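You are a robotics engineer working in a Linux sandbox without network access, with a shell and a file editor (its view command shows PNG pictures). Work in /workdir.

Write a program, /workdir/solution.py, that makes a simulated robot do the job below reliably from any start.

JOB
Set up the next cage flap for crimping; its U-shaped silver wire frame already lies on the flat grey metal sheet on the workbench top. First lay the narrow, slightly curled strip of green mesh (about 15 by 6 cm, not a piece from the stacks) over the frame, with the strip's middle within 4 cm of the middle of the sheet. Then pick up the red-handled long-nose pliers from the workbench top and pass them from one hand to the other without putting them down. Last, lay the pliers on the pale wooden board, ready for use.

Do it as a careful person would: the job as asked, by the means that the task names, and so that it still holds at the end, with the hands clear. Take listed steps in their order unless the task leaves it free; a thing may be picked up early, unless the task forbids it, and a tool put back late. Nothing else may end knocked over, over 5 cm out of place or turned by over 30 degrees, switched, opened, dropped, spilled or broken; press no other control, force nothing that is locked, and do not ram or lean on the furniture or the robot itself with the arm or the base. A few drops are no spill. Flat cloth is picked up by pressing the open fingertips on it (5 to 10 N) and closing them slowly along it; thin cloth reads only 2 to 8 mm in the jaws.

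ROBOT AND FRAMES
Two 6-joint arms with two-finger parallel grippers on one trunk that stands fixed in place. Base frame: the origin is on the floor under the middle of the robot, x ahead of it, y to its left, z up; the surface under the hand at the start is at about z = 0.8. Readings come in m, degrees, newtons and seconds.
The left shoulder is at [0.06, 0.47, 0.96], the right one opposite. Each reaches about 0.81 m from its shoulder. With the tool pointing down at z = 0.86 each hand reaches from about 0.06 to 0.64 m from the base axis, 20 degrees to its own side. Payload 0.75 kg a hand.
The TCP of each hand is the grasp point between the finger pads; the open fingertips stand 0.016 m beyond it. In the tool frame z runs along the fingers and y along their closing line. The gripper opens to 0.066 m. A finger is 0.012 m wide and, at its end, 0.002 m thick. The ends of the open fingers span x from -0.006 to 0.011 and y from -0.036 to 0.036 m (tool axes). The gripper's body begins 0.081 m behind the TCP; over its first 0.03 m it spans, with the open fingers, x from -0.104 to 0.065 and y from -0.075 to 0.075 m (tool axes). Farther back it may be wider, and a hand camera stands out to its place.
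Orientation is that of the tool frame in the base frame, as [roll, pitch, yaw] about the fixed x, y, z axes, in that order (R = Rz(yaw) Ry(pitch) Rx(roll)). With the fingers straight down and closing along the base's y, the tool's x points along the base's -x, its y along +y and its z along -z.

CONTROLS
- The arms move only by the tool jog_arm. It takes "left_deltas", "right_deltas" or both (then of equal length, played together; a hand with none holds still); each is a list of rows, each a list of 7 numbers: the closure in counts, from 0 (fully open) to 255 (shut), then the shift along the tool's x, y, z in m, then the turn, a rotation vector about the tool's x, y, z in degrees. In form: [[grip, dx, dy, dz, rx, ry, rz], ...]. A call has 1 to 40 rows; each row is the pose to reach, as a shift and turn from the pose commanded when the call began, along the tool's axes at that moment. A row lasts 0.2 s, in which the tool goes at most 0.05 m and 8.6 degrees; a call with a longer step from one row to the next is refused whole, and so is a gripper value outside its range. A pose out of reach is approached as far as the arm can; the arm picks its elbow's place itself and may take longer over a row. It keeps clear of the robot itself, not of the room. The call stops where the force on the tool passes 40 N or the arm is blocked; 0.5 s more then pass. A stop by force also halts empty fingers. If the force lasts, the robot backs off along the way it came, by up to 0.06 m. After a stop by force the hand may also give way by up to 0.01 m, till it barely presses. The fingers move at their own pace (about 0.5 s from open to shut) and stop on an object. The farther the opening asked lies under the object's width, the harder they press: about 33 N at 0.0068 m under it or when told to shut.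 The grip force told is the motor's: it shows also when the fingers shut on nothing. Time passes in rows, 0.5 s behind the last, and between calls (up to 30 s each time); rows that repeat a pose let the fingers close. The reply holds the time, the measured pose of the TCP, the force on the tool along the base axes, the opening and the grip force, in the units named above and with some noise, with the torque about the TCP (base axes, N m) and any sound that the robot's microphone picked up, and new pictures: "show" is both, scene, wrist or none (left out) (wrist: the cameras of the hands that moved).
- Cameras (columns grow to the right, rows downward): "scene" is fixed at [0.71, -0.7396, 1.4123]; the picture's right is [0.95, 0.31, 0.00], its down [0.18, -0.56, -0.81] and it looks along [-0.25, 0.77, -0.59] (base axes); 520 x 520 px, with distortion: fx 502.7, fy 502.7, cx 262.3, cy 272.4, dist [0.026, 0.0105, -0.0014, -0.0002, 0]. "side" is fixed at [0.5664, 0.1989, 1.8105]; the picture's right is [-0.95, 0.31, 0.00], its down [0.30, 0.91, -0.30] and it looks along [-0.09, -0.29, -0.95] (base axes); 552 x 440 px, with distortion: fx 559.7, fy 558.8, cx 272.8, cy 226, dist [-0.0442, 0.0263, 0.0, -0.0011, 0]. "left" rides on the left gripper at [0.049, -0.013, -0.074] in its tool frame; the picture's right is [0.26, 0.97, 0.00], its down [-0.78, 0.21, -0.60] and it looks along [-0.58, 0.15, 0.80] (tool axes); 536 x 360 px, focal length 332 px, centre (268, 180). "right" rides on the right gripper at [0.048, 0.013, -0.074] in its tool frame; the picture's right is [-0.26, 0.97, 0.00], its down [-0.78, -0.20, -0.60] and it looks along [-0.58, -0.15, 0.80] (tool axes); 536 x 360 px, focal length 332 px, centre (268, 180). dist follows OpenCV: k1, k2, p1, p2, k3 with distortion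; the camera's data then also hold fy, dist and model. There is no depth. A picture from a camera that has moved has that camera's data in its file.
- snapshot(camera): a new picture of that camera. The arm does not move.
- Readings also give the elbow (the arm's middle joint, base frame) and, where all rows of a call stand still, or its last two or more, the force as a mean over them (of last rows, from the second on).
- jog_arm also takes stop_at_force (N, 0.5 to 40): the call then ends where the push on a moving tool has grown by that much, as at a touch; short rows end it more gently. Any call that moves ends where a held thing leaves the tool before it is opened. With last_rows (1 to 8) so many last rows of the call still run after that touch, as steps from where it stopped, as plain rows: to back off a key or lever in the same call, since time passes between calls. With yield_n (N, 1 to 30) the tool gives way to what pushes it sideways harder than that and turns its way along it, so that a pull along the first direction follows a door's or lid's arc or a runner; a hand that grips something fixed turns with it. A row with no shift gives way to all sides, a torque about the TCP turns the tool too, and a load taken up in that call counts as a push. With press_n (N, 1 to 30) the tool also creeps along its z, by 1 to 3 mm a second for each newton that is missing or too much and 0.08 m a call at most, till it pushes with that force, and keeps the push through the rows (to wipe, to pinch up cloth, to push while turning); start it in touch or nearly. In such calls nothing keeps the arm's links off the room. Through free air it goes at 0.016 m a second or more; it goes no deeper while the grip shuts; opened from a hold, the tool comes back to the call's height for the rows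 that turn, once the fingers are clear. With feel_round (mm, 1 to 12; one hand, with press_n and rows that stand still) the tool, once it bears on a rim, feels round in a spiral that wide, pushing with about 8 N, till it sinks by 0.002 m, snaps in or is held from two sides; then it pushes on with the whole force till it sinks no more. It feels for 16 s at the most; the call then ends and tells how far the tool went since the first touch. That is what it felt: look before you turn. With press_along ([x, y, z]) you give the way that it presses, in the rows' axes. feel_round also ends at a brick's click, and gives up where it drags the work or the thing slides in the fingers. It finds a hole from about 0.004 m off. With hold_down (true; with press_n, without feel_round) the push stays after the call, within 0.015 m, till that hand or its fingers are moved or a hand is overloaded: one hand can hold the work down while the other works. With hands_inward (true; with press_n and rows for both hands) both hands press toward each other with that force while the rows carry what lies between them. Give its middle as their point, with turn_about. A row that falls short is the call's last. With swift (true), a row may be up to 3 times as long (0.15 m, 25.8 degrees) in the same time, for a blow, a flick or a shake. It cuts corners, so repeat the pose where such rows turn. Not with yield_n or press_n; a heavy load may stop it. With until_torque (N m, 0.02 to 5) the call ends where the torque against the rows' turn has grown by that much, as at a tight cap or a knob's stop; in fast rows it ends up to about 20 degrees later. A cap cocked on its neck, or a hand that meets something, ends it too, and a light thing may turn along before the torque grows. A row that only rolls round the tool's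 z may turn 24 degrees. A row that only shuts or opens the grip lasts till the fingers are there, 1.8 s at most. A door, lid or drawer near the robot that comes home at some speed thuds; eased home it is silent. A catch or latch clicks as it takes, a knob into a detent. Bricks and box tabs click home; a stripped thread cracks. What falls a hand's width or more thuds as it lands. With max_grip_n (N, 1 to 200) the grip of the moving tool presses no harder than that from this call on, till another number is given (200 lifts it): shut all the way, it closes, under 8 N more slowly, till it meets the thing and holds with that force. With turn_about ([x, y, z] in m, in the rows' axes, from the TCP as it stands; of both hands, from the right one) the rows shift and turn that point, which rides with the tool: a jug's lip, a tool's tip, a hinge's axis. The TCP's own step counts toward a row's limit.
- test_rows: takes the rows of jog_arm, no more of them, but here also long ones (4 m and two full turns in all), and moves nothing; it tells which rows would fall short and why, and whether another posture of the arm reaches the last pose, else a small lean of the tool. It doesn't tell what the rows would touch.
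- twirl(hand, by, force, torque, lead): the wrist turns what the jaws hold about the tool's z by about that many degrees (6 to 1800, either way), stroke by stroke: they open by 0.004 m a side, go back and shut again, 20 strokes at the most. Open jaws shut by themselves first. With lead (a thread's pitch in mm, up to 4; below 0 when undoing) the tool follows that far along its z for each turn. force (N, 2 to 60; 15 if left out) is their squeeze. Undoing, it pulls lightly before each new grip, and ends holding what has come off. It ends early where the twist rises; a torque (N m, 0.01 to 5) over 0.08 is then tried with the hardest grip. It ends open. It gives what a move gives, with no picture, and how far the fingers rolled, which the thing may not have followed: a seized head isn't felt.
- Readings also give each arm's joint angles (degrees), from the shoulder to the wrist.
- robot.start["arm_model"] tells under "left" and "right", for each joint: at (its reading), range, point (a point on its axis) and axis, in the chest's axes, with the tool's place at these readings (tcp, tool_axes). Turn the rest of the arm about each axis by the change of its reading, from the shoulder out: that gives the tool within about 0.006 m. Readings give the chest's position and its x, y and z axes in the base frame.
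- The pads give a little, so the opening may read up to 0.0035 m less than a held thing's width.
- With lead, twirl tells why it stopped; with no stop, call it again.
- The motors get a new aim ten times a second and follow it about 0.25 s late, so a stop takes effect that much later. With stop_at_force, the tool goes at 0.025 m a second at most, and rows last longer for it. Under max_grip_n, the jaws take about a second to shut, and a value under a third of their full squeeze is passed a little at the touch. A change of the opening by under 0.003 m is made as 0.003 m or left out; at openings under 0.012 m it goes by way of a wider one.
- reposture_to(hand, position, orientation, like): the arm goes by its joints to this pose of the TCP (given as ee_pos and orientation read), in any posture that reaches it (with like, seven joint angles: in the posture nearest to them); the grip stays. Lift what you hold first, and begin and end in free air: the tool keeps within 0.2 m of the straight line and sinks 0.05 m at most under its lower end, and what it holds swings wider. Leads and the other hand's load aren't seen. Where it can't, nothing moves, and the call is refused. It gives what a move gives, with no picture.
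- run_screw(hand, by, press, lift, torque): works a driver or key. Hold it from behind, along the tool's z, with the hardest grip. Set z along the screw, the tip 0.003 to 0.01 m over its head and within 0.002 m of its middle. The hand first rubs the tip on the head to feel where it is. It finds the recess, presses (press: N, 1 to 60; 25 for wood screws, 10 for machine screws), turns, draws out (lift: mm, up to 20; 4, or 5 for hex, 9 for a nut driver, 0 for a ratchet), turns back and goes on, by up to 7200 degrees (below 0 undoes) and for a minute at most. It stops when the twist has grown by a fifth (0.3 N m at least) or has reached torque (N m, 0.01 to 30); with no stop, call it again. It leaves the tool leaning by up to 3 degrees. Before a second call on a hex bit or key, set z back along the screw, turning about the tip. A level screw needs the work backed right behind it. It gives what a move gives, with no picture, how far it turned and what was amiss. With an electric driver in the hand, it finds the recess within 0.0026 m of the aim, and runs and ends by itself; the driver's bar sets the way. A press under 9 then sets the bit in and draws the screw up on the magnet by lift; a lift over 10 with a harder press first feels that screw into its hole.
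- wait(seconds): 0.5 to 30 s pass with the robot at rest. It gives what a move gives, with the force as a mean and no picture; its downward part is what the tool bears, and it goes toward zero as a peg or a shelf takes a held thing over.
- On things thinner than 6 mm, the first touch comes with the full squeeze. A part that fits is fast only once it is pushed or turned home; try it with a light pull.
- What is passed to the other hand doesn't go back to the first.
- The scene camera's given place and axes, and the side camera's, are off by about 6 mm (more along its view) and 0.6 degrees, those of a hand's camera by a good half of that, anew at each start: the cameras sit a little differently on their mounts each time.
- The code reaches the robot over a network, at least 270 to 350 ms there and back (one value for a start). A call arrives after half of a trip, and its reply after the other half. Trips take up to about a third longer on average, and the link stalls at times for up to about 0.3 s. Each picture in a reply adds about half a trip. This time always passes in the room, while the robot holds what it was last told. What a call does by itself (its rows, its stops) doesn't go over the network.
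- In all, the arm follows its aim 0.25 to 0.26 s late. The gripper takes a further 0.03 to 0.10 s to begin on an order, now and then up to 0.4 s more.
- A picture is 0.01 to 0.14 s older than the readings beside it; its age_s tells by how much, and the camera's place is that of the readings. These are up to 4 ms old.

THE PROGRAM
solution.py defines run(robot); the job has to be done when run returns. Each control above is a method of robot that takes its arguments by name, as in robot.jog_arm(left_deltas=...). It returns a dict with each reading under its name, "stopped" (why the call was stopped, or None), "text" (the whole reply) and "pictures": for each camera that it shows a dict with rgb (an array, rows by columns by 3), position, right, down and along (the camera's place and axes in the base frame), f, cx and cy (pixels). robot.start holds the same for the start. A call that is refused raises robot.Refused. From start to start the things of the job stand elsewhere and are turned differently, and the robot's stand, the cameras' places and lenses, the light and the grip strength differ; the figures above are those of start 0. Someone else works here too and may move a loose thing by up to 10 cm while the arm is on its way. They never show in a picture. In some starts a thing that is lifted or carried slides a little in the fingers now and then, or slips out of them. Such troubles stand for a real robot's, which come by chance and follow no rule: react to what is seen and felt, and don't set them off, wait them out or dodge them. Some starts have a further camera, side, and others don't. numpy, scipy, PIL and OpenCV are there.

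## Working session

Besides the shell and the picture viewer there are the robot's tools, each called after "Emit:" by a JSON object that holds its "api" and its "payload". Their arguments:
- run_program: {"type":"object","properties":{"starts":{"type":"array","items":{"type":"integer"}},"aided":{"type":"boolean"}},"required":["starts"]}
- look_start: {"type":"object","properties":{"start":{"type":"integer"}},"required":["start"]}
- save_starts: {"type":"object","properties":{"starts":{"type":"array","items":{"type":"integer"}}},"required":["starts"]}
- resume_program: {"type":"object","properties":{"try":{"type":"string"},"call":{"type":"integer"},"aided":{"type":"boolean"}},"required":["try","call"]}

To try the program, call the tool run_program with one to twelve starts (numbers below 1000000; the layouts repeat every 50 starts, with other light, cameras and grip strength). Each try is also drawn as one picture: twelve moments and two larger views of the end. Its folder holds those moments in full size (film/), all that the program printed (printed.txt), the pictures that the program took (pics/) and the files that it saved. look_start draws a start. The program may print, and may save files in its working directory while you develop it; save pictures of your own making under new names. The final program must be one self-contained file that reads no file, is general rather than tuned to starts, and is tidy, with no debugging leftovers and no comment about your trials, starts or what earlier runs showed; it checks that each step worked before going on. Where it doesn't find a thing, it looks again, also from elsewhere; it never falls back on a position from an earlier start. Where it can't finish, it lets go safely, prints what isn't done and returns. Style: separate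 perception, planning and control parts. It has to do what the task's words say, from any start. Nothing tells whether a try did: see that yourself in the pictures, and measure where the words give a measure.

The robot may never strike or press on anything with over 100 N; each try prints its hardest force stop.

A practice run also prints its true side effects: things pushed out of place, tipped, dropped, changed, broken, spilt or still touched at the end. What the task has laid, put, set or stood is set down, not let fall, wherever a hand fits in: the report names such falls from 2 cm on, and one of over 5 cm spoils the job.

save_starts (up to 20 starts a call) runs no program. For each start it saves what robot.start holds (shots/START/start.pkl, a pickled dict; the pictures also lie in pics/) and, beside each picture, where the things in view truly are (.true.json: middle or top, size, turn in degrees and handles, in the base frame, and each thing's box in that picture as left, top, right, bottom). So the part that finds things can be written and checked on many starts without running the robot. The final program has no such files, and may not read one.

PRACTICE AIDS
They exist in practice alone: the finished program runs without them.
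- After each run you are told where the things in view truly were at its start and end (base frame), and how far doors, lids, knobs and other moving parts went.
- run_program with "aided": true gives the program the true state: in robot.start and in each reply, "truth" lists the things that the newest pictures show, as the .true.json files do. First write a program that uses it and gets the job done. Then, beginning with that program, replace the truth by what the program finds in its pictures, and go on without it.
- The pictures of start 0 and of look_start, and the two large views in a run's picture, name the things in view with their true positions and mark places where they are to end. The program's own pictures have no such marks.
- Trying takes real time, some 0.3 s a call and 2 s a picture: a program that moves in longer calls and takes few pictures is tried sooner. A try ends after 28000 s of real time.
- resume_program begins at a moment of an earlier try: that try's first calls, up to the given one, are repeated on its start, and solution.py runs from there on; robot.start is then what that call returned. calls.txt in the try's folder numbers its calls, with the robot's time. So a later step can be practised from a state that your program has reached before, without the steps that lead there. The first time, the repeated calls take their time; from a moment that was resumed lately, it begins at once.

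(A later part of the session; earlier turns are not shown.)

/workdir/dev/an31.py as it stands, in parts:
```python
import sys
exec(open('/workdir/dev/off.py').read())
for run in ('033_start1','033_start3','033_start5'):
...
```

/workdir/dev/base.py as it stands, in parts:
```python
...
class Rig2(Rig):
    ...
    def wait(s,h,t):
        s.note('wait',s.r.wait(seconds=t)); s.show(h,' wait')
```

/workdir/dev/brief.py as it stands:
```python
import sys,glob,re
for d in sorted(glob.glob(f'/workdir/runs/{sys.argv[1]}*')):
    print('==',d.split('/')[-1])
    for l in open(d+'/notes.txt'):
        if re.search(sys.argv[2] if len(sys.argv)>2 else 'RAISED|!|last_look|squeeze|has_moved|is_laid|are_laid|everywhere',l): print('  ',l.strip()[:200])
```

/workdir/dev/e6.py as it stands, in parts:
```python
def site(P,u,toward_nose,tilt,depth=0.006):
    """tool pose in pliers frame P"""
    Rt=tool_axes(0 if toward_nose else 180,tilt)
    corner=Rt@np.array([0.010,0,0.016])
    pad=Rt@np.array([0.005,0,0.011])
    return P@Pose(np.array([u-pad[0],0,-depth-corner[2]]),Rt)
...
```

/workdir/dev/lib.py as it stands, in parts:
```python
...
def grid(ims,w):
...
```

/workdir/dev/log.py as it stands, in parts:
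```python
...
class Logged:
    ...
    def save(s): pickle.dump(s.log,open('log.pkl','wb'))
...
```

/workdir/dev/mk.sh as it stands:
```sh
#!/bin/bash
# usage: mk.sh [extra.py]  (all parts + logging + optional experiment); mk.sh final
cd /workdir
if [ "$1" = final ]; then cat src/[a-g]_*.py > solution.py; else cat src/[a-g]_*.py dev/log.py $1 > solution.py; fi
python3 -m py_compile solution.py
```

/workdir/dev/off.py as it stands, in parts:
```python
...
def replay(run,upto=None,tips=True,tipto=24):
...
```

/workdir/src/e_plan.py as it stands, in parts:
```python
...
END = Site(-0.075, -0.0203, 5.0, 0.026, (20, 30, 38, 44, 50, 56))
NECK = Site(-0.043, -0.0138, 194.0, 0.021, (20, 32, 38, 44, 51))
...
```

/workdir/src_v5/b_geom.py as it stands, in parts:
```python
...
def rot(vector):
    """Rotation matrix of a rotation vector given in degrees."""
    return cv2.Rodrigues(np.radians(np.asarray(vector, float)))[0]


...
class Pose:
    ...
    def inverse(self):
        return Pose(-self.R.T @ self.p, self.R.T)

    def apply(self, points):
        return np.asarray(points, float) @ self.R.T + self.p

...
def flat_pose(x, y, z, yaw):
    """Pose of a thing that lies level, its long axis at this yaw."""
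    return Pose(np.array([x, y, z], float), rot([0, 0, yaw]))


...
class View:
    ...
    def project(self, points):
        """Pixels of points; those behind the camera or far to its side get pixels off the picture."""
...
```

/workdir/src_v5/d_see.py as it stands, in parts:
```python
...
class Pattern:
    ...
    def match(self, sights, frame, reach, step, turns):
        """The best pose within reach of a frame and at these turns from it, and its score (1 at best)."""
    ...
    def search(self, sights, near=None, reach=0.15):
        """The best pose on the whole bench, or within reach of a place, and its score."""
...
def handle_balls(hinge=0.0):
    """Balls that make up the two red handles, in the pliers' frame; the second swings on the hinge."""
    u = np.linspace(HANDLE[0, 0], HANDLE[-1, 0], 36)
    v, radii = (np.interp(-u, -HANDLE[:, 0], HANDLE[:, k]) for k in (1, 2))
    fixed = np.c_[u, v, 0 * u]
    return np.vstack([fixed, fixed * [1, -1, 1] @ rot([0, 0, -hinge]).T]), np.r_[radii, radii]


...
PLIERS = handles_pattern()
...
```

View /workdir/runs/048_start7/film.png

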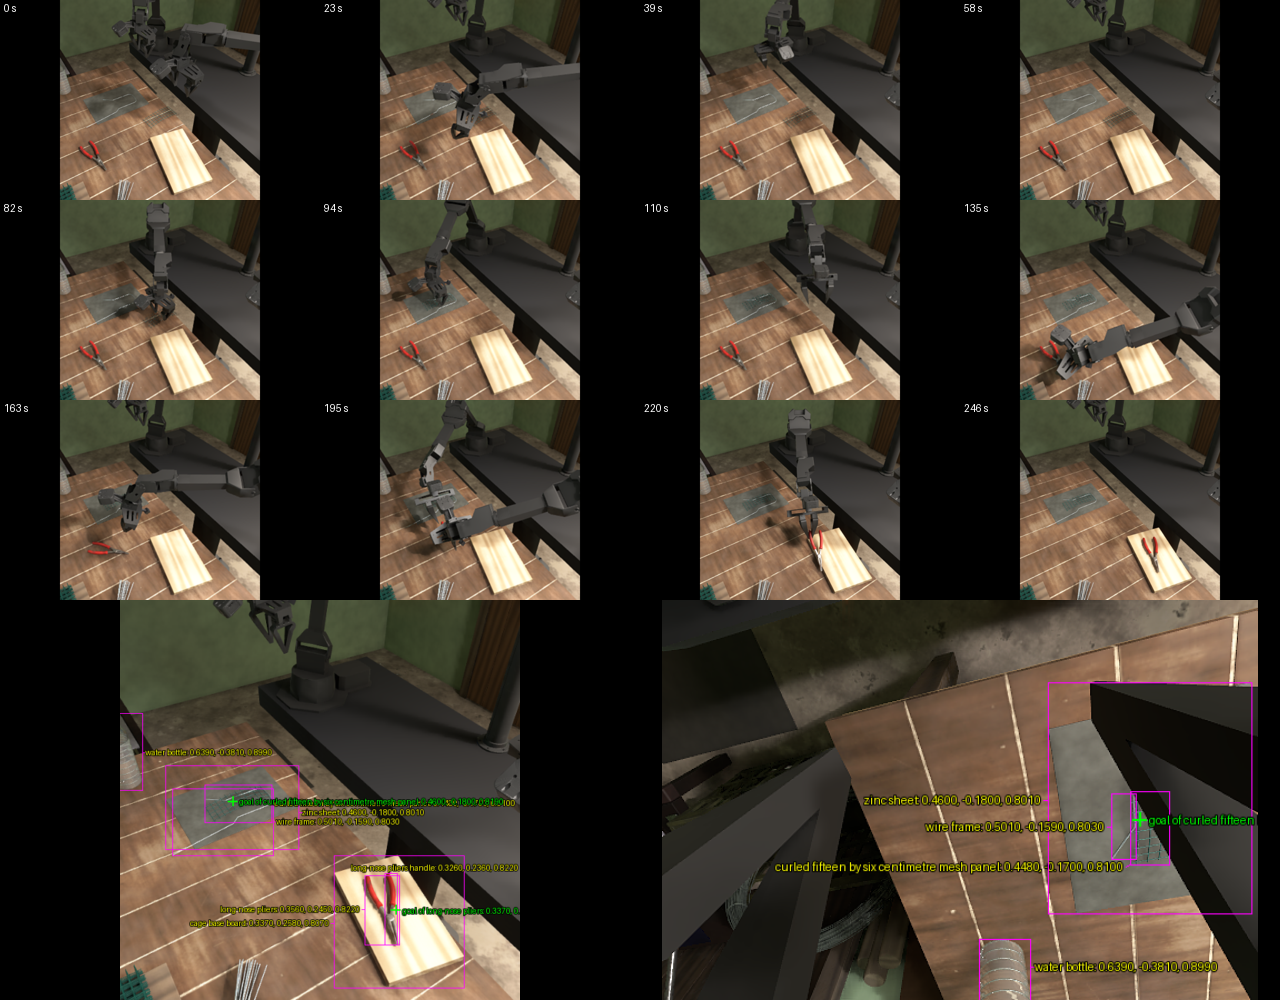

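```bash
cd /workdir && cat dev/pics.py; ls runs/048_start7 runs/048_start7/film; sed -n 88,104p runs/048_start7/calls.txt | cut -c1-160; python3 dev/brief.py 048_start14 'has_moved|board_cue|set_down|trace .* 0.004' | tail -20
```

```text
import sys,pickle,glob; sys.path.insert(0,'/workdir/dev'); import lib,cv2,numpy as np
ims=[]
for spec in sys.argv[2:]:
    run,calls=spec.split(':'); log=pickle.load(open(glob.glob(f'/workdir/runs/{run}')[0]+'/log.pkl','rb'))
    for i in eval('['+calls+']'):
        for c,p in log[i][2]['pictures'].items():
            im=p['rgb']; im=cv2.resize(im,(int(im.shape[1]*360/im.shape[0]),360)); cv2.putText(im,f'{run[-7:]} {i} {c}',(5,18),0,0.6,(255,255,0),2); ims.append(im)
lib.save('/workdir/m1.png',lib.grid(ims,int(sys.argv[1])))
runs/048_start7:
calls.txt
film
film.png
log.pkl
notes.txt
pics
printed.txt
solution.py

runs/048_start7/film:
00_0s.png
01_23s.png
02_39s.png
03_58s.png
04_82s.png
05_94s.png
06_110s.png
07_135s.png
08_163s.png
09_195s.png
10_220s.png
11_246s.png
88 199.2 s jog_arm
89 200.7 s jog_arm
90 203.5 s jog_arm
91 205.2 s jog_arm
92 205.6 s snapshot
93 210.3 s jog_arm
94 210.6 s snapshot
95 214.5 s jog_arm
96 218.4 s jog_arm
97 219.5 s jog_arm
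98 219.8 s snapshot
99 220.3 s snapshot
100 220.8 s snapshot
101 223.1 s jog_arm
102 224.2 s jog_arm
103 225.2 s jog_arm
104 225.5 s snapshot
   27 search [14] None -> <(0.324,0.222,0.815 y73 t0) 0.8844> board_cue
   39 trace [1] 0.004 -> None err [-2.5  2.5 -2.7] dz 2.7 0.4 F [2.6, 2.5, 5.2] e49 p73
   47 has_moved sheet right -> False
   49 trace [1] 0.004 -> None err [-0.6  0.4 -1. ] dz 1.0 0.3 F [2.9, 1.6, 8.3] e80 p59
   52 set_down r (0.410,-0.171,0.817 y0 t0) -> None
   57 search [1] . -> <(0.326,0.224,0.815 y74 t0) 0.6638> board_cue
   65 trace [1] 0.004 -> None err [2.6 0.4 1.6] dz -3.1 0.1 F [22.5, 13.8, -9.2] e50 p29
   66 trace [1] 0.004 -> None err [ 0.3  0.  -0.7] dz 0.2 0.2 F [-19.8, -12.8, 5.5] e45 p29
   67 trace [1] 0.004 -> None err [1.3 0.9 0.7] dz -1.5 0.4 F [-16.9, -9.7, 5.3] e41 p30
   68 trace [1] 0.004 -> None err [ 0.  -0.3 -0.2] dz 0.1 0.2 F [-21.8, -14.5, 7.0] e37 p30
   69 trace [1] 0.004 -> None err [-1.  -0.7  0. ] dz 0.8 0.2 F [-23.2, -14.6, 6.0] e33 p31
   82 trace [1] 0.004 -> None err [-4.5  0.3 -1.7] dz 4.4 0.7 F [-13.9, -13.0, 8.1] e50 p24
   96 trace [1] 0.004 -> None err [ 0.7 -0.2  0.2] dz -0.6 0.3 F [-11.4, 7.6, 3.7] e88 p48
   109 search [3] . -> <(0.383,0.231,0.815 y73 t0) 0.7281> board_cue
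   109 has_moved board left -> True
   113 search [3] . -> <(0.387,0.230,0.815 y72 t0) 0.7191> board_cue
   113 has_moved board left -> False
   115 trace [1] 0.004 -> None err [-1.   0.2 -1.3] dz 1.6 0.2 F [-4.9, 4.0, 11.8] e121 p49
   118 set_down l (0.382,0.207,0.822 y-92 t0) -> None
   120 search [1] . -> <(0.390,0.233,0.815 y74 t0) 0.617> board_cue
```

```bash
cd /workdir && cat runs/048_start8/notes.txt | cut -c1-190 | awk '$1>=50' | head -90
```

```text
50 search [1] . -> <(0.410,-0.178,0.802 y0 t0) 0.6984> sheet_cue
50 search [1] . -> <(0.401,-0.169,0.809 y-1 t0) 0.8132> mesh_cue
50 strip_is_laid -> True 
51 swing (0.298,0.082,0.963 y-116 t20) -> None err [1.9 1.4 4.3] dz -4.7 0.6 F [-8.0, -20.1, -3.0] e42 p68
52 search [1] . -> <(0.378,0.201,0.815 y0 t0) 0.6978> board_cue
53 swing (0.240,-0.330,1.080 y180 t10) -> None err [ 2.8  0.7 -1.9] dz 2.4 1.0 F [8.1, 6.5, 4.3] e96 p100
54 swing (0.602,0.131,0.923 y150 t30) -> None err [ 8.2  3.7 11. ] dz -13.6 1.5 F [-20.9, 13.6, -1.6] e47 p52
55 search [1] . -> <(0.699,0.066,0.807 y-177 t0) 0.8715> red_cue
55 measure_pliers [1] -> (0.696,0.066,0.807 y-177 t0) 
55 choose_hand -> <Move 7.2 [l (0.011, 0.0) t57 k-20] (0.576,0.120,0.807 y180 t0) .> 
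55 measure_pliers [1] -> (0.696,0.066,0.807 y-177 t0) 
56 swing (0.577,0.096,0.934 y163 t30) -> None err [ 2.7 -0.2  3.5] dz -4.4 0.5 F [-6.9, 6.6, -8.0] e43 p58
57 measure_pliers [2] -> (0.697,0.066,0.807 y-177 t0) 
57 last_look [l (0.011, 0.0) t57 k-20] . -> Move 7.2 [l (0.011, 0.0) t57 k-20] (0.576,0.120,0.807 y180 t0) 
59 swing (0.658,0.070,0.843 y163 t57) -> None err [-0.9 -1.3 -1.5] dz 1.6 0.2 F [-5.6, 3.4, 5.0] e44 p24
60 trace [1] 0.004 -> None err [ 4.7 -1.7  3.4] dz -5.8 0.6 F [18.4, -14.0, -10.2] e50 p22
61 trace [1] 0.004 -> None err [3.  1.1 0.4] dz -2.7 0.3 F [-17.6, 13.7, 6.7] e46 p22
62 trace [1] 0.004 -> None err [0.4 0.6 1.1] dz -1.0 0.4 F [-18.3, 15.3, 7.0] e40 p23
63 trace [1] 0.004 -> None err [ 1.  -1.1  0.4] dz -1.1 0.3 F [-19.9, 16.7, 7.8] e37 p24
64 trace [1] 0.004 -> None err [-0.5 -0.4 -0.7] dz 0.8 0.3 F [-20.4, 17.6, 7.8] e33 p24
65 squeeze 14 -> None w14.9 z819.5
66 trace [12] 0.008 -> None err [-2.7 -1.8 -1.7] dz 3.1 0.6 F [15.7, -13.6, -9.6] e68 p37
68 trace [2] 0.008 -> None err [-3.8 -1.6 -3.1] dz 4.9 0.6 F [14.7, -14.4, -5.9] e72 p42
70 swing (0.573,0.145,0.882 y149 t20) -> None err [-1.  -0.3 -1.8] dz 2.0 0.4 F [-23.0, 12.9, -2.3] e50 p58
71 search [1] . -> <(0.579,0.117,0.807 y180 t0) 0.8986> red_cue
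71 measure_pliers [1] -> (0.578,0.118,0.807 y180 t0) 
71 choose_hand -> <Move 2.2 [l NECK t44 k0.0] None .> 
71 measure_pliers [1] -> (0.578,0.118,0.807 y180 t0) 
72 swing (0.533,0.076,0.891 y-166 t30) -> None err [-0.6  0.5  0.4] dz -0.0 0.5 F [-19.7, 22.1, -2.4] e39 p70
73 measure_pliers [2] -> (0.578,0.118,0.807 y179 t0) 
73 last_look [l NECK t44 k0.0] . -> Move 2.2 [l NECK t44 k0.0] None 
75 swing (0.611,0.129,0.861 y-167 t44) -> None err [-1.  -2.1 -0.2] dz 0.8 0.3 F [0.6, -0.9, 4.8] e44 p55
76 trace [1] 0.005 -> None err [-0.5 -0.2 -1.5] dz 1.5 0.4 F [-12.5, 9.8, 4.3] e44 p53
77 trace [1] 0.004 -> None err [-3.5  0.7 -1.3] dz 3.3 0.2 F [-15.4, 12.1, 8.1] e43 p52
78 squeeze 200 -> None w10.4 z816.9
79 trace [1] 0.008 -> None err [1.7 0.5 2.3] dz -2.8 0.6 F [-2.3, 2.6, -10.2] e41 p57
79 meeting [l NECK t44 k0.0] [r END t44 k0.0] -> (0.400,0.050,0.856 y76 t0) 
81 swing (0.403,0.009,0.867 y90 t44) . -> None err [-2.2  0.  -1.9] dz 2.9 0.7 F [16.5, -13.7, -6.6] e77 p39
82 swing (0.308,-0.036,0.983 y-148 t10) -> None err [-1.2 -5.7  5.8] dz -5.5 1.0 F [-7.2, -14.2, -2.5] e62 p75
83 held_pliers [1] (0.400,0.050,0.859 y76 t1) RAISED the pliers' handles did not show in the other hand
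84 squeeze 200 -> None w10.4 z870.7
85 trace [1] 0.008 -> None err [ 1.9 -1.   1.5] dz -2.4 0.5 F [1.1, -1.1, 3.6] e78 p37
86 trace [1] 0.004 -> None err [-3.3  2.4 -2.1] dz 3.8 0.9 F [1.4, -0.9, 5.7] e78 p36
88 trace [2] 0.008 -> None err [-2.3  1.2 -2.2] dz 3.2 0.4 F [13.0, -12.1, -6.2] e82 p41
89 set_down l (0.400,0.050,0.807 y76 t0) -> None 
90 swing (0.240,-0.330,1.080 y180 t10) -> None err [ 1.4  1.8 -2.6] dz 2.8 0.9 F [7.9, 7.2, 3.8] e95 p100
91 trace [2] 0.008 -> None err [-2.4 -1.  -2.4] dz 3.4 0.3 F [-2.8, 0.3, -8.5] e83 p48
92 swing (0.220,0.380,1.080 y180 t10) -> None err [ 4.4 -1.  -5.3] dz 6.0 2.0 F [10.0, -3.7, 6.8] e102 p105
93 swing (0.355,0.016,0.901 y124 t0) -> None err [2.9 1.4 8.8] dz -8.8 1.1 F [-14.2, 20.1, -1.7] e46 p83
94 search [1] . -> <(0.401,0.051,0.807 y75 t0) 0.9338> red_cue
94 measure_pliers [1] -> (0.401,0.051,0.807 y75 t0) 
94 choose_hand -> <Move 2.6 [l NECK t44 k0.0] None .> 
94 measure_pliers [1] -> (0.401,0.051,0.807 y75 t0) 
95 swing (0.376,0.041,0.886 y89 t10) -> None err [ 0.4 -0.5  6. ] dz -5.9 0.9 F [14.0, -18.7, -0.7] e61 p67
96 measure_pliers [2] -> (0.401,0.050,0.807 y75 t0) 
96 last_look [l NECK t44 k0.0] . -> Move 2.6 [l NECK t44 k0.0] None 
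98 swing (0.403,0.016,0.861 y89 t44) -> None err [-0.9  1.8 -1.1] dz 1.4 0.3 F [15.1, -12.1, -5.5] e78 p40
99 trace [1] 0.005 -> None err [ 4.2 -0.9  1.9] dz -4.3 0.3 F [-11.8, 11.5, 4.5] e78 p38
100 trace [1] 0.004 -> None err [-4.3  0.6 -1.9] dz 4.4 0.7 F [-5.1, 5.8, 7.4] e78 p36
101 squeeze 200 -> None w10.4 z817.4
102 trace [1] 0.008 -> None err [ 3.3 -0.5  2.4] dz -4.0 0.6 F [-2.3, 2.8, -10.6] e78 p38
102 meeting [l NECK t44 k0.0] [r END t44 k0.0] -> (0.400,0.050,0.856 y76 t0) 
103 swing (0.403,0.009,0.867 y90 t44) . -> None err [0.3 0.2 1. ] dz -0.9 0.3 F [2.0, -1.9, -10.0] e78 p39
104 swing (0.308,-0.037,0.979 y-148 t10) -> None err [-0.3 -5.7  3.5] dz -3.4 0.8 F [-7.3, -14.1, -2.6] e64 p74
105 held_pliers [1] (0.400,0.050,0.855 y76 t0) -> (0.391,0.049,0.861 y75 t1) 
106 swing (0.385,-0.064,0.904 y-100 t45) None -> None err [6.7 1.  5.2] dz -8.4 0.9 F [11.4, 10.7, -4.0] e95 p30
107 trace [1] 0.005 -> None err [ 0.8 -0.4  0.1] dz -0.6 0.2 F [0.0, 1.9, -8.8] e94 p30
108 held_pliers [2] (0.400,0.050,0.855 y76 t0) -> (0.391,0.050,0.860 y77 t2) 
110 trace [1] 0.005 -> None err [-0.2  0.6  1.6] dz -0.9 0.6 F [-9.5, -8.0, 2.3] e92 p30
111 trace [1] 0.004 -> None err [ 0.7 -2.4 -0.3] dz -0.4 0.4 F [-8.1, -8.6, 3.3] e88 p29
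112 squeeze 200 -> None w9.9 z862.0
114 trace [2] 0.008 -> None err [-1.3 -1.4 -0.4] dz 1.2 0.2 F [11.3, -11.7, -3.7] e79 p45
117 swing (0.312,0.019,0.973 y148 t10) -> None err [ 2.2 -1.7  0.2] dz -0.5 0.7 F [-9.0, 18.8, -5.7] e59 p77
119 swing (0.220,0.380,1.080 y180 t10) -> None err [ 3.8 -0.2 -5.1] dz 5.7 1.6 F [9.4, -5.5, 5.8] e102 p105
120 swing (0.341,0.156,0.863 y-145 t44) . -> None err [ 7.  -4.5  4.6] dz -8.2 1.2 F [-4.9, -20.8, 1.5] e39 p44
121 trace [1] 0.005 -> None err [-1.7  1.3 -1.7] dz 2.4 0.6 F [-0.9, -7.7, -6.2] e38 p45
124 search [3] . -> <(0.383,0.294,0.815 y12 t0) 0.7335> board_cue
124 has_moved board right -> True 
125 squeeze 200 -> None w9.2 z869.4
126 trace [1] 0.008 -> None err [-1.8  2.4 -1. ] dz 1.9 0.6 F [-0.8, 0.4, 2.9] e38 p42
127 trace [1] 0.004 -> None err [-2.1  1.4 -1.3] dz 2.4 0.4 F [-2.9, -7.0, 7.1] e38 p41
129 trace [2] 0.008 -> None err [4.4 1.  2.8] dz -5.1 0.4 F [4.6, 15.7, -6.1] e47 p43
130 set_down r (0.399,0.214,0.807 y29 t0) -> None 
131 trace [2] 0.008 -> None err [1.8 2.7 1.3] dz -2.2 0.2 F [6.4, 22.7, -2.5] e51 p49
132 swing (0.240,-0.330,1.080 y180 t10) -> None err [ 2.1 -0.9 -6.5] dz 6.8 2.2 F [8.0, 7.3, 4.2] e96 p100
133 swing (0.287,0.131,0.905 y-113 t40) -> None err [ 7.7 -0.6  6.6] dz -10.0 1.1 F [-5.7, -15.8, 0.9] e61 p30
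134 search [1] . -> <(0.378,0.296,0.815 y12 t0) 0.5746> board_cue
134 search [1] . -> <(0.411,0.208,0.807 y23 t0) 0.7561> red_cue
134 measure_pliers [1] -> (0.410,0.206,0.807 y22 t0) 
134 pliers_are_laid -> False 
```

```bash
cd /workdir && python3 dev/pics.py 3 048_start7:92,94,98,99,100,105 048_start8:116,118,122 && grep -l "has_moved board.*True" runs/*/notes.txt; grep -l "has_moved sheet.*True" runs/*/notes.txt
```

```text
runs/028_start9/notes.txt
runs/039_start11/notes.txt
runs/048_start14/notes.txt
runs/048_start7/notes.txt
runs/048_start8/notes.txt
```

View /workdir/m1.png

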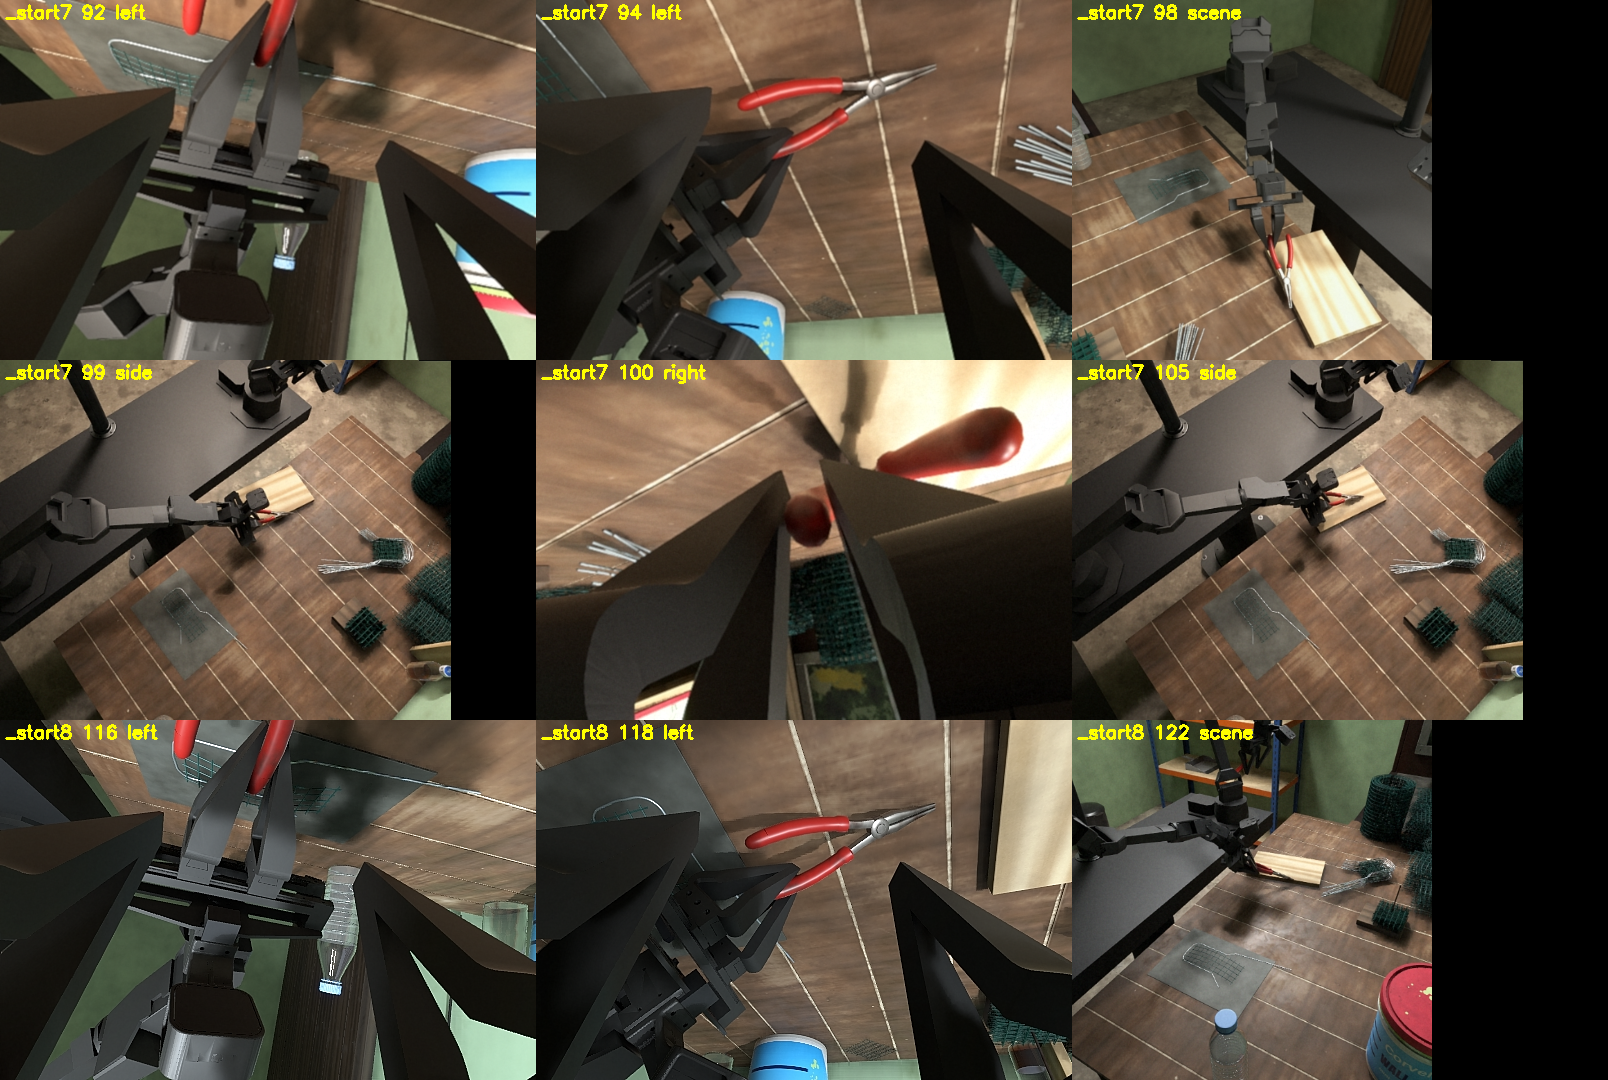

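```bash
cd /workdir && for r in 028_start9 039_start11; do python3 dev/brief.py $r 'has_moved|board_cue|set_down' | tail -7; done; cp solution.py /tmp/sol_dev.py; cat > solution.py <<'E'
def run(robot):
    robot.wait(seconds=1)
E
```

```text
   105 search [2] . -> <(0.352,0.159,0.815 y96 t0) 0.5133> board_cue
   107 search [1] . -> <(0.316,0.225,0.815 y168 t0) 0.2684> board_cue
   110 search [2] . -> <(0.352,0.159,0.815 y96 t0) 0.5129> board_cue
   112 search [1] . -> <(0.316,0.224,0.815 y168 t0) 0.2594> board_cue
   115 search [2] . -> <(0.352,0.159,0.815 y96 t0) 0.5141> board_cue
   117 search [1] . -> <(0.439,0.162,0.815 y90 t0) 0.265> board_cue
   120 search [2] . -> <(0.352,0.159,0.815 y96 t0) 0.5152> board_cue
   141 search [3] . -> <(0.359,0.402,0.815 y89 t0) 0.7099> board_cue
   141 has_moved board right -> True
   149 set_down r (0.359,0.261,0.807 y67 t0) -> None
   152 search [1] . -> <(0.360,0.434,0.815 y87 t0) 0.732> board_cue
   158 search [1] . -> <(0.362,0.435,0.815 y86 t0) 0.6882> board_cue
   163 search [1] . -> <(0.362,0.438,0.815 y86 t0) 0.6973> board_cue
   168 search [1] . -> <(0.362,0.437,0.815 y86 t0) 0.6748> board_cue
```

Emit:
{"api": "resume_program", "payload": {"try": "048_start7", "call": 107}}

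```text
start 7: the program ran to its end; ended at 230 s after 1 calls; force stops 0; side effects: base board was pushed out of place; nose pliers is still touched; nose pliers does not stay where it was left; picture: runs/049_start7/film.png
truly, at the start (base frame, m): curled fifteen by six centimetre mesh panel middle [0.337, 0.01, 0.806], turned 7.0 degrees; zinc sheet middle [0.46, -0.18, 0.801], turned -90.0 degrees; long-nose pliers middle [0.658, 0.063, 0.807], turned 99.0 degrees; cage base board middle [0.396, 0.228, 0.807], turned 78.0 degrees; wire frame middle [0.501, -0.159, 0.803], turned -90.0 degrees; long-nose pliers handle middle [0.638, 0.038, 0.807], turned to 0.0 degrees (shut 0.0, open 30.0); water bottle middle [0.639, -0.381, 0.899], turned -70.0 degrees
truly, at the end (base frame, m): curled fifteen by six centimetre mesh panel middle [0.448, -0.17, 0.81], turned 0.0 degrees; zinc sheet middle [0.46, -0.18, 0.801], turned -90.0 degrees; long-nose pliers middle [0.355, 0.246, 0.832], turned 65.0 degrees; cage base board middle [0.337, 0.26, 0.807], turned 78.0 degrees; long-nose pliers handle middle [0.325, 0.236, 0.832], turned to 0.8 degrees (shut 0.0, open 30.0); wire frame middle [0.501, -0.159, 0.803], turned -90.0 degrees; finished mesh flap middle [0.644, 0.343, 0.812], turned 136.0 degrees; finished mesh flap middle [0.642, 0.345, 0.808], turned 137.0 degrees; finished mesh flap middle [0.648, 0.344, 0.822], turned 138.0 degrees; finished mesh flap middle [0.64, 0.349, 0.815], turned 135.0 degrees; finished mesh flap middle [0.641, 0.348, 0.802], turned 131.0 degrees; finished mesh flap middle [0.651, 0.346, 0.825], turned 137.0 degrees; finished mesh flap middle [0.643, 0.349, 0.805], turned 133.0 degrees; finished mesh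 flap middle [0.647, 0.352, 0.829], turned 138.0 degrees; finished mesh flap middle [0.647, 0.356, 0.832], turned 134.0 degrees; finished mesh flap middle [0.641, 0.361, 0.819], turned 131.0 degrees
truly, parts that move: long-nose pliers handle turns from 0 (shut) to 30 (open) degrees: 0 at the start, 0 to 0.8 on the way, 0.8 at the end
```

Emit:
{"api": "resume_program", "payload": {"try": "048_start7", "call": 95}}

```text
start 7: the program ran to its end; ended at 216 s after 1 calls; force stops 0; side effects: nose pliers is still touched; picture: runs/050_start7/film.png
truly, at the start (base frame, m): curled fifteen by six centimetre mesh panel middle [0.337, 0.01, 0.806], turned 7.0 degrees; zinc sheet middle [0.46, -0.18, 0.801], turned -90.0 degrees; long-nose pliers middle [0.658, 0.063, 0.807], turned 99.0 degrees; cage base board middle [0.396, 0.228, 0.807], turned 78.0 degrees; wire frame middle [0.501, -0.159, 0.803], turned -90.0 degrees; long-nose pliers handle middle [0.638, 0.038, 0.807], turned to 0.0 degrees (shut 0.0, open 30.0); water bottle middle [0.639, -0.381, 0.899], turned -70.0 degrees
truly, at the end (base frame, m): curled fifteen by six centimetre mesh panel middle [0.448, -0.17, 0.81], turned 0.0 degrees; zinc sheet middle [0.46, -0.18, 0.801], turned -90.0 degrees; long-nose pliers middle [0.51, 0.075, 0.833], turned 82.0 degrees; cage base board middle [0.396, 0.228, 0.807], turned 78.0 degrees; long-nose pliers handle middle [0.484, 0.057, 0.837], turned to 0.6 degrees (shut 0.0, open 30.0); wire frame middle [0.501, -0.159, 0.803], turned -90.0 degrees; row of wire tips middle [0.791, 0.141, 0.82], turned to -0.0 degrees (shut 0.0, open 120.0); row of wire tips middle [0.792, 0.141, 0.826], turned to -0.0 degrees (shut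 0.0, open 120.0); row of wire tips middle [0.792, 0.14, 0.824], turned to -0.0 degrees (shut 0.0, open 120.0); row of wire ends middle [0.792, 0.145, 0.826], turned to -0.0 degrees (shut 0.0, open 100.0); spike stand middle [0.776, 0.183, 0.867], turned -90.0 degrees; mesh square middle [0.791, 0.183, 0.848], turned -90.0 degrees; mesh square middle [0.792, 0.183, 0.844], turned -90.0 degrees; mesh square middle [0.792, 0.183, 0.842], turned -90.0 degrees; mesh square middle [0.792, 0.183, 0.846], turned -90.0 degrees; mesh square middle [0.792, 0.183, 0.838], turned -91.0 degrees
truly, parts that move: long-nose pliers handle turns from 0 (shut) to 30 (open) degrees: 0 at the start, 0 to 0.6 on the way, 0.6 at the end; row of wire tips turns from 0 (shut) to 120 (open) degrees: -0 at the start, -0 to -0 on the way, -0 at the end; row of wire tips turns from 0 (shut) to 120 (open) degrees: -0 at the start, -0 to -0 on the way, -0 at the end; row of wire tips turns from 0 (shut) to 120 (open) degrees: -0 at the start, -0 to -0 on the way, -0 at the end; row of wire ends turns from 0 (shut) to 100 (open) degrees: -0 at the start, -0 to -0 on the way, -0 at the end
```

Emit:
{"api": "resume_program", "payload": {"try": "048_start7", "call": 96}}

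```text
start 7: the program ran to its end; ended at 220 s after 1 calls; force stops 0; side effects: base board was pushed out of place; nose pliers is still touched; picture: runs/051_start7/film.png
truly, at the start (base frame, m): curled fifteen by six centimetre mesh panel middle [0.337, 0.01, 0.806], turned 7.0 degrees; zinc sheet middle [0.46, -0.18, 0.801], turned -90.0 degrees; long-nose pliers middle [0.658, 0.063, 0.807], turned 99.0 degrees; cage base board middle [0.396, 0.228, 0.807], turned 78.0 degrees; wire frame middle [0.501, -0.159, 0.803], turned -90.0 degrees; long-nose pliers handle middle [0.638, 0.038, 0.807], turned to 0.0 degrees (shut 0.0, open 30.0); water bottle middle [0.639, -0.381, 0.899], turned -70.0 degrees
truly, at the end (base frame, m): curled fifteen by six centimetre mesh panel middle [0.448, -0.17, 0.81], turned 0.0 degrees; zinc sheet middle [0.46, -0.18, 0.801], turned -90.0 degrees; long-nose pliers middle [0.401, 0.208, 0.837], turned 66.0 degrees; cage base board middle [0.337, 0.26, 0.807], turned 78.0 degrees; long-nose pliers handle middle [0.372, 0.198, 0.84], turned to 0.6 degrees (shut 0.0, open 30.0); wire frame middle [0.501, -0.159, 0.803], turned -90.0 degrees; finished mesh flap middle [0.644, 0.343, 0.812], turned 136.0 degrees; finished mesh flap middle [0.642, 0.345, 0.808], turned 137.0 degrees; finished mesh flap middle [0.648, 0.344, 0.822], turned 138.0 degrees; finished mesh flap middle [0.64, 0.349, 0.815], turned 135.0 degrees; finished mesh flap middle [0.641, 0.348, 0.802], turned 131.0 degrees; spike stand middle [0.776, 0.183, 0.867], turned -90.0 degrees; finished mesh flap middle [0.651, 0.346, 0.825], turned 137.0 degrees; finished mesh flap middle [0.643, 0.349, 0.805], turned 133.0 degrees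; finished mesh flap middle [0.647, 0.352, 0.829], turned 138.0 degrees; finished mesh flap middle [0.647, 0.356, 0.832], turned 134.0 degrees
truly, parts that move: long-nose pliers handle turns from 0 (shut) to 30 (open) degrees: 0 at the start, 0 to 0.6 on the way, 0.6 at the end; row of wire tips turns from 0 (shut) to 120 (open) degrees: -0 at the start, -0 to -0 on the way, -0 at the end; row of wire tips turns from 0 (shut) to 120 (open) degrees: -0 at the start, -0 to -0 on the way, -0 at the end
```

```bash
cd /workdir && dev/mk.sh && cat dev/off.py dev/an33.py dev/lib.py | head -120
```

```text
import pickle,sys,time,glob,json
sys.path.insert(0,'/workdir/dev'); import lib
exec(''.join(open(f).read() for f in sorted(glob.glob('/workdir/src/[a-e]_*.py'))))
np.set_printoptions(suppress=True,linewidth=200,precision=1)
def replay(run,upto=None,tips=True,tipto=24):
    run=glob.glob(f'/workdir/runs/{run}')[0]
    log=pickle.load(open(f'{run}/log.pkl','rb'));st=log[0][2]
    M={h:ArmModel(st,h) for h in HANDS};C=Calibration(st,M);last=st;sh=[]
    for i,(n,kw,r) in enumerate(log):
        if 'left_ee_pos' in r: last=r
        q={h:(M[h].from_readings(last[h+'_joint angles'],last[h+'_ee_pos']),last[h+'_width']) for h in HANDS}
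        for c,p in r['pictures'].items():
            if c in HANDS and (upto is None or i<=upto): C.learn(c,q[c][0],p)
            sh.append((i,c,p,q))
    if tips:
        for h in HANDS: C.learn_tips(h,[p for i,c,p,q in sh if c==h and i<=tipto])
    fx={}
    V=[]
    for i,c,p,q in sh:
        if c in HANDS:
            o=[h for h in HANDS if h!=c][0]
            v=Sight(p,C.camera(c,q[c][0])[0],fingers(C.tool(c,q[c][0]),q[c][1])+arm_parts(C,o,*q[o])); v.tool=C.tool(c,q[c][0])
        else:
            if c not in fx: fx[c]=C.fixed_view(p).pose
            v=Sight(p,fx[c],sum((arm_parts(C,h,*q[h]) for h in HANDS),[]))
        v.i,v.cam,v.truth=i,c,{t['name']:t for t in log[i][2].get('truth',[])};V.append(v)
    s=int(run.split('start')[1])%50
    th=lib.load(s)[1] if s<40 else {}
    return log,C,V,th
STRIP_NAME='curled fifteen by six centimetre mesh panel'
def true_pliers(th):
    t=th['long-nose pliers']; P=flat_pose(*t['centre'],t['yaw']); return flat_pose(*P.apply([0.024,0.0097,0]),t['yaw'])
import pickle,glob,sys,numpy as np
np.set_printoptions(suppress=True,precision=1,linewidth=200)
for d in sorted(glob.glob('runs/'+sys.argv[1])):
    log=pickle.load(open(d+'/log.pkl','rb')); last=None
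    for i,(n,kw,r) in enumerate(log):
        if n=='jog_arm' and 'max_grip_n' in kw and last is not None:
            h='left' if 'left_deltas' in kw else 'right'
            print(d[5:],i,kw['max_grip_n'],'dp',(np.array(r[h+'_ee_pos'])-last[h+'_ee_pos'])*1e3,'dq',np.array(r[h+'_joint angles'])-last[h+'_joint angles'],'q',np.array(r[h+'_joint angles'])[[1,3]],'w',r[h+'_width'])
        if 'left_ee_pos' in r: last=r
import json,glob,pickle,numpy as np,cv2
def load(s):
    d=pickle.load(open(f'/workdir/shots/{s}/start.pkl','rb'))
    th={}
    for f in glob.glob(f'/workdir/shots/{s}/pics/*.true.json'):
        for t in json.load(open(f))['things']: th[t['name']]=t
    return d,th
def K(p): return np.array([[p['f'],0,p['cx']],[0,p.get('fy',p['f']),p['cy']],[0,0,1.]])
def Rc(p):
    M=np.array([p['right'],p['down'],p['along']],float).T
    u,_,v=np.linalg.svd(M); return u@v
def proj(p,X):
    X=np.asarray(X,float).reshape(-1,3)
    c=(X-np.array(p['position']))@Rc(p)
    return cv2.projectPoints(c,np.zeros(3),np.zeros(3),K(p),np.array(p.get('dist',np.zeros(5)),float))[0].reshape(-1,2)
def rect(t,z=None,n=1):
    a=np.radians(t['yaw']);u=np.array([np.cos(a),np.sin(a),0]);v=np.array([-np.sin(a),np.cos(a),0])
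    c=np.array(t['centre'],float); c[2]=t['foot_top_z'][1] if z is None else z
    P=[c+u*i*t['size'][0]/2+v*j*t['size'][1]/2 for i,j in((1,1),(1,-1),(-1,-1),(-1,1))]
    return np.array([P[i]+(P[(i+1)%4]-P[i])*k/n for i in range(4) for k in range(n)])
def ortho(p,x0,x1,y0,y1,res,z=0.8):
    xs=np.arange(x1,x0,-res);ys=np.arange(y1,y0,-res)
    X,Y=np.meshgrid(xs,ys,indexing='ij')
    uv=proj(p,np.stack([X,Y,np.full_like(X,z)],-1)).reshape(X.shape+(2,)).astype(np.float32)
    return cv2.remap(p['rgb'],uv[...,0],uv[...,1],cv2.INTER_CUBIC)
def save(n,im): cv2.imwrite(n,np.ascontiguousarray(im[...,::-1]) if im.ndim==3 else im)
def grid(ims,w):
    h=max(i.shape[0] for i in ims);W=max(i.shape[1] for i in ims)
    o=[]
    for i in ims:
        if i.ndim==2: i=np.dstack([i]*3)
        c=np.zeros((h,W,3),np.uint8);c[:i.shape[0],:i.shape[1]]=i;o.append(c)
    while len(o)%w: o.append(np.zeros_like(o[0]))
    return np.vstack([np.hstack(o[i:i+w]) for i in range(0,len(o),w)])
```

```bash
cd /workdir && cat > dev/an34.py <<'E'
import re,sys
exec(open('/workdir/dev/off.py').read())
ims=[]
for d in sorted(sum((glob.glob('/workdir/runs/'+a) for a in sys.argv[1:]),[])):
    N=open(d+'/notes.txt').read().split('\n')
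    hp=[l for l in N if 'held_pliers [2]' in l and '->' in l]; me=[l for l in N if ' meeting ' in l]
    if not hp: continue
    m=re.search(r'\[2\] \((.*?),(.*?),(.*?) y(.*?) t',hp[-1]); P=flat_pose(*map(float,m.groups())); call=int(hp[-1].split()[0])
    g=re.search(r'\[(\w) (\w+) t(\d+).*?\[(\w) (\w+) t(\d+)',me[-1]).groups()
    log,C,V,th=replay(d.split('/')[-1],upto=call+14)
    vs=[v for v in V if v.i>call and v.cam[0]==g[0]][:2]
    if len(vs)<2: continue
    v=vs[1]; site=END if g[4]=='END' else NECK
    piv=flat_pose(site.u,site.v,0,site.direction)
    res=[]
    for a in range(-50,51,5):
        Q=P@piv@Pose(np.zeros(3),rot([0,a,0]))@piv.inverse()
        res.append((PLIERS.match([v],Q,0.008,0.001,(-3,0,3))[1],a,Q))
    s,a,Q=max(res,key=lambda r:r[0])
    sq=[l for l in N if 'squeeze 200' in l and int(l.split()[0])>call][0]
    print(d[-12:],g,'droop',a,round(s,2),'level',round(res[10][0],2),sq.split('None')[1], hp[-1].split('->')[1])
    im=v.rgb.copy()
    for q,c in((P,(0,255,0)),(Q,(0,0,255))):
        for p in v.project(q.apply(np.vstack([handle_balls()[0][::5],[[0,0,0],[0.052,0,0]]]))): cv2.circle(im,tuple(p.round().astype(int)),2,c,-1)
    cv2.putText(im,d[-11:]+f' {a}',(5,18),0,0.6,(255,255,0),2); ims.append(im[:260,100:])
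lib.save('/workdir/m1.png',lib.grid(ims,4))
E
python3 dev/an34.py '048*' '047*' '045*' '040*'
```

```text
/040_start17 ('r', 'NECK', '44', 'l', 'END', '44') droop -5 0.61 level 0.61  w10.9  (0.363,-0.050,0.857 y-105 t2) 
/040_start22 ('r', 'NECK', '44', 'l', 'END', '44') droop -5 0.65 level 0.63  w11.2  (0.362,-0.051,0.854 y-103 t9) 
/045_start11 ('l', 'NECK', '44', 'r', 'END', '44') droop 5 0.66 level 0.58  w10.2 z862.2  (0.357,0.053,0.860 y76 t3) 
/045_start36 ('r', 'NECK', '44', 'l', 'END', '44') droop 5 0.68 level 0.68  w10.3 z861.6  (0.363,-0.077,0.862 y-106 t5) 
/047_start61 ('l', 'NECK', '44', 'r', 'END', '44') droop 10 0.63 level 0.57  w10.4 z862.1  (0.358,0.053,0.863 y77 t5) 
/047_start67 ('r', 'NECK', '44', 'l', 'END', '44') droop 0 0.63 level 0.63  w10.7 z865.0  (0.363,-0.049,0.861 y-105 t1) 
/047_start72 ('r', 'NECK', '44', 'l', 'END', '44') droop -5 0.67 level 0.65  w11.0 z859.0  (0.363,-0.049,0.855 y-102 t7) 
/047_start86 ('r', 'NECK', '44', 'l', 'END', '44') droop 10 0.66 level 0.66  w10.4 z860.3  (0.365,-0.075,0.860 y-104 t2) 
/048_start12 ('r', 'NECK', '51', 'l', 'END', '44') droop 15 0.65 level 0.63  w10.2 z863.4  (0.359,-0.049,0.862 y-105 t2) 
/048_start14 ('r', 'NECK', '44', 'l', 'END', '44') droop 0 0.59 level 0.59  w10.1 z866.7  (0.398,0.002,0.866 y-106 t4) 
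/048_start18 ('r', 'END', '44', 'l', 'NECK', '44') droop -15 0.75 level 0.69  w10.1 z863.5  (0.359,0.051,0.855 y87 t4) 
/048_start19 ('r', 'NECK', '44', 'l', 'END', '44') droop 0 0.61 level 0.61  w10.6 z864.9  (0.364,-0.052,0.862 y-105 t2) 
s/048_start2 ('r', 'END', '56', 'l', 'NECK', '44') droop -15 0.74 level 0.65  w10.1 z867.4  (0.393,0.048,0.862 y88 t1) 
s/048_start4 ('r', 'NECK', '51', 'l', 'END', '44') droop 25 0.65 level 0.59  w10.6 z863.0  (0.353,-0.076,0.860 y-106 t3) 
s/048_start7 ('l', 'NECK', '44', 'r', 'END', '44') droop 25 0.62 level 0.29  w10.7 z861.3  (0.507,0.101,0.858 y76 t1) 
s/048_start8 ('l', 'NECK', '44', 'r', 'END', '44') droop 20 0.59 level 0.39  w9.9 z862.0  (0.391,0.050,0.860 y77 t2) 
```

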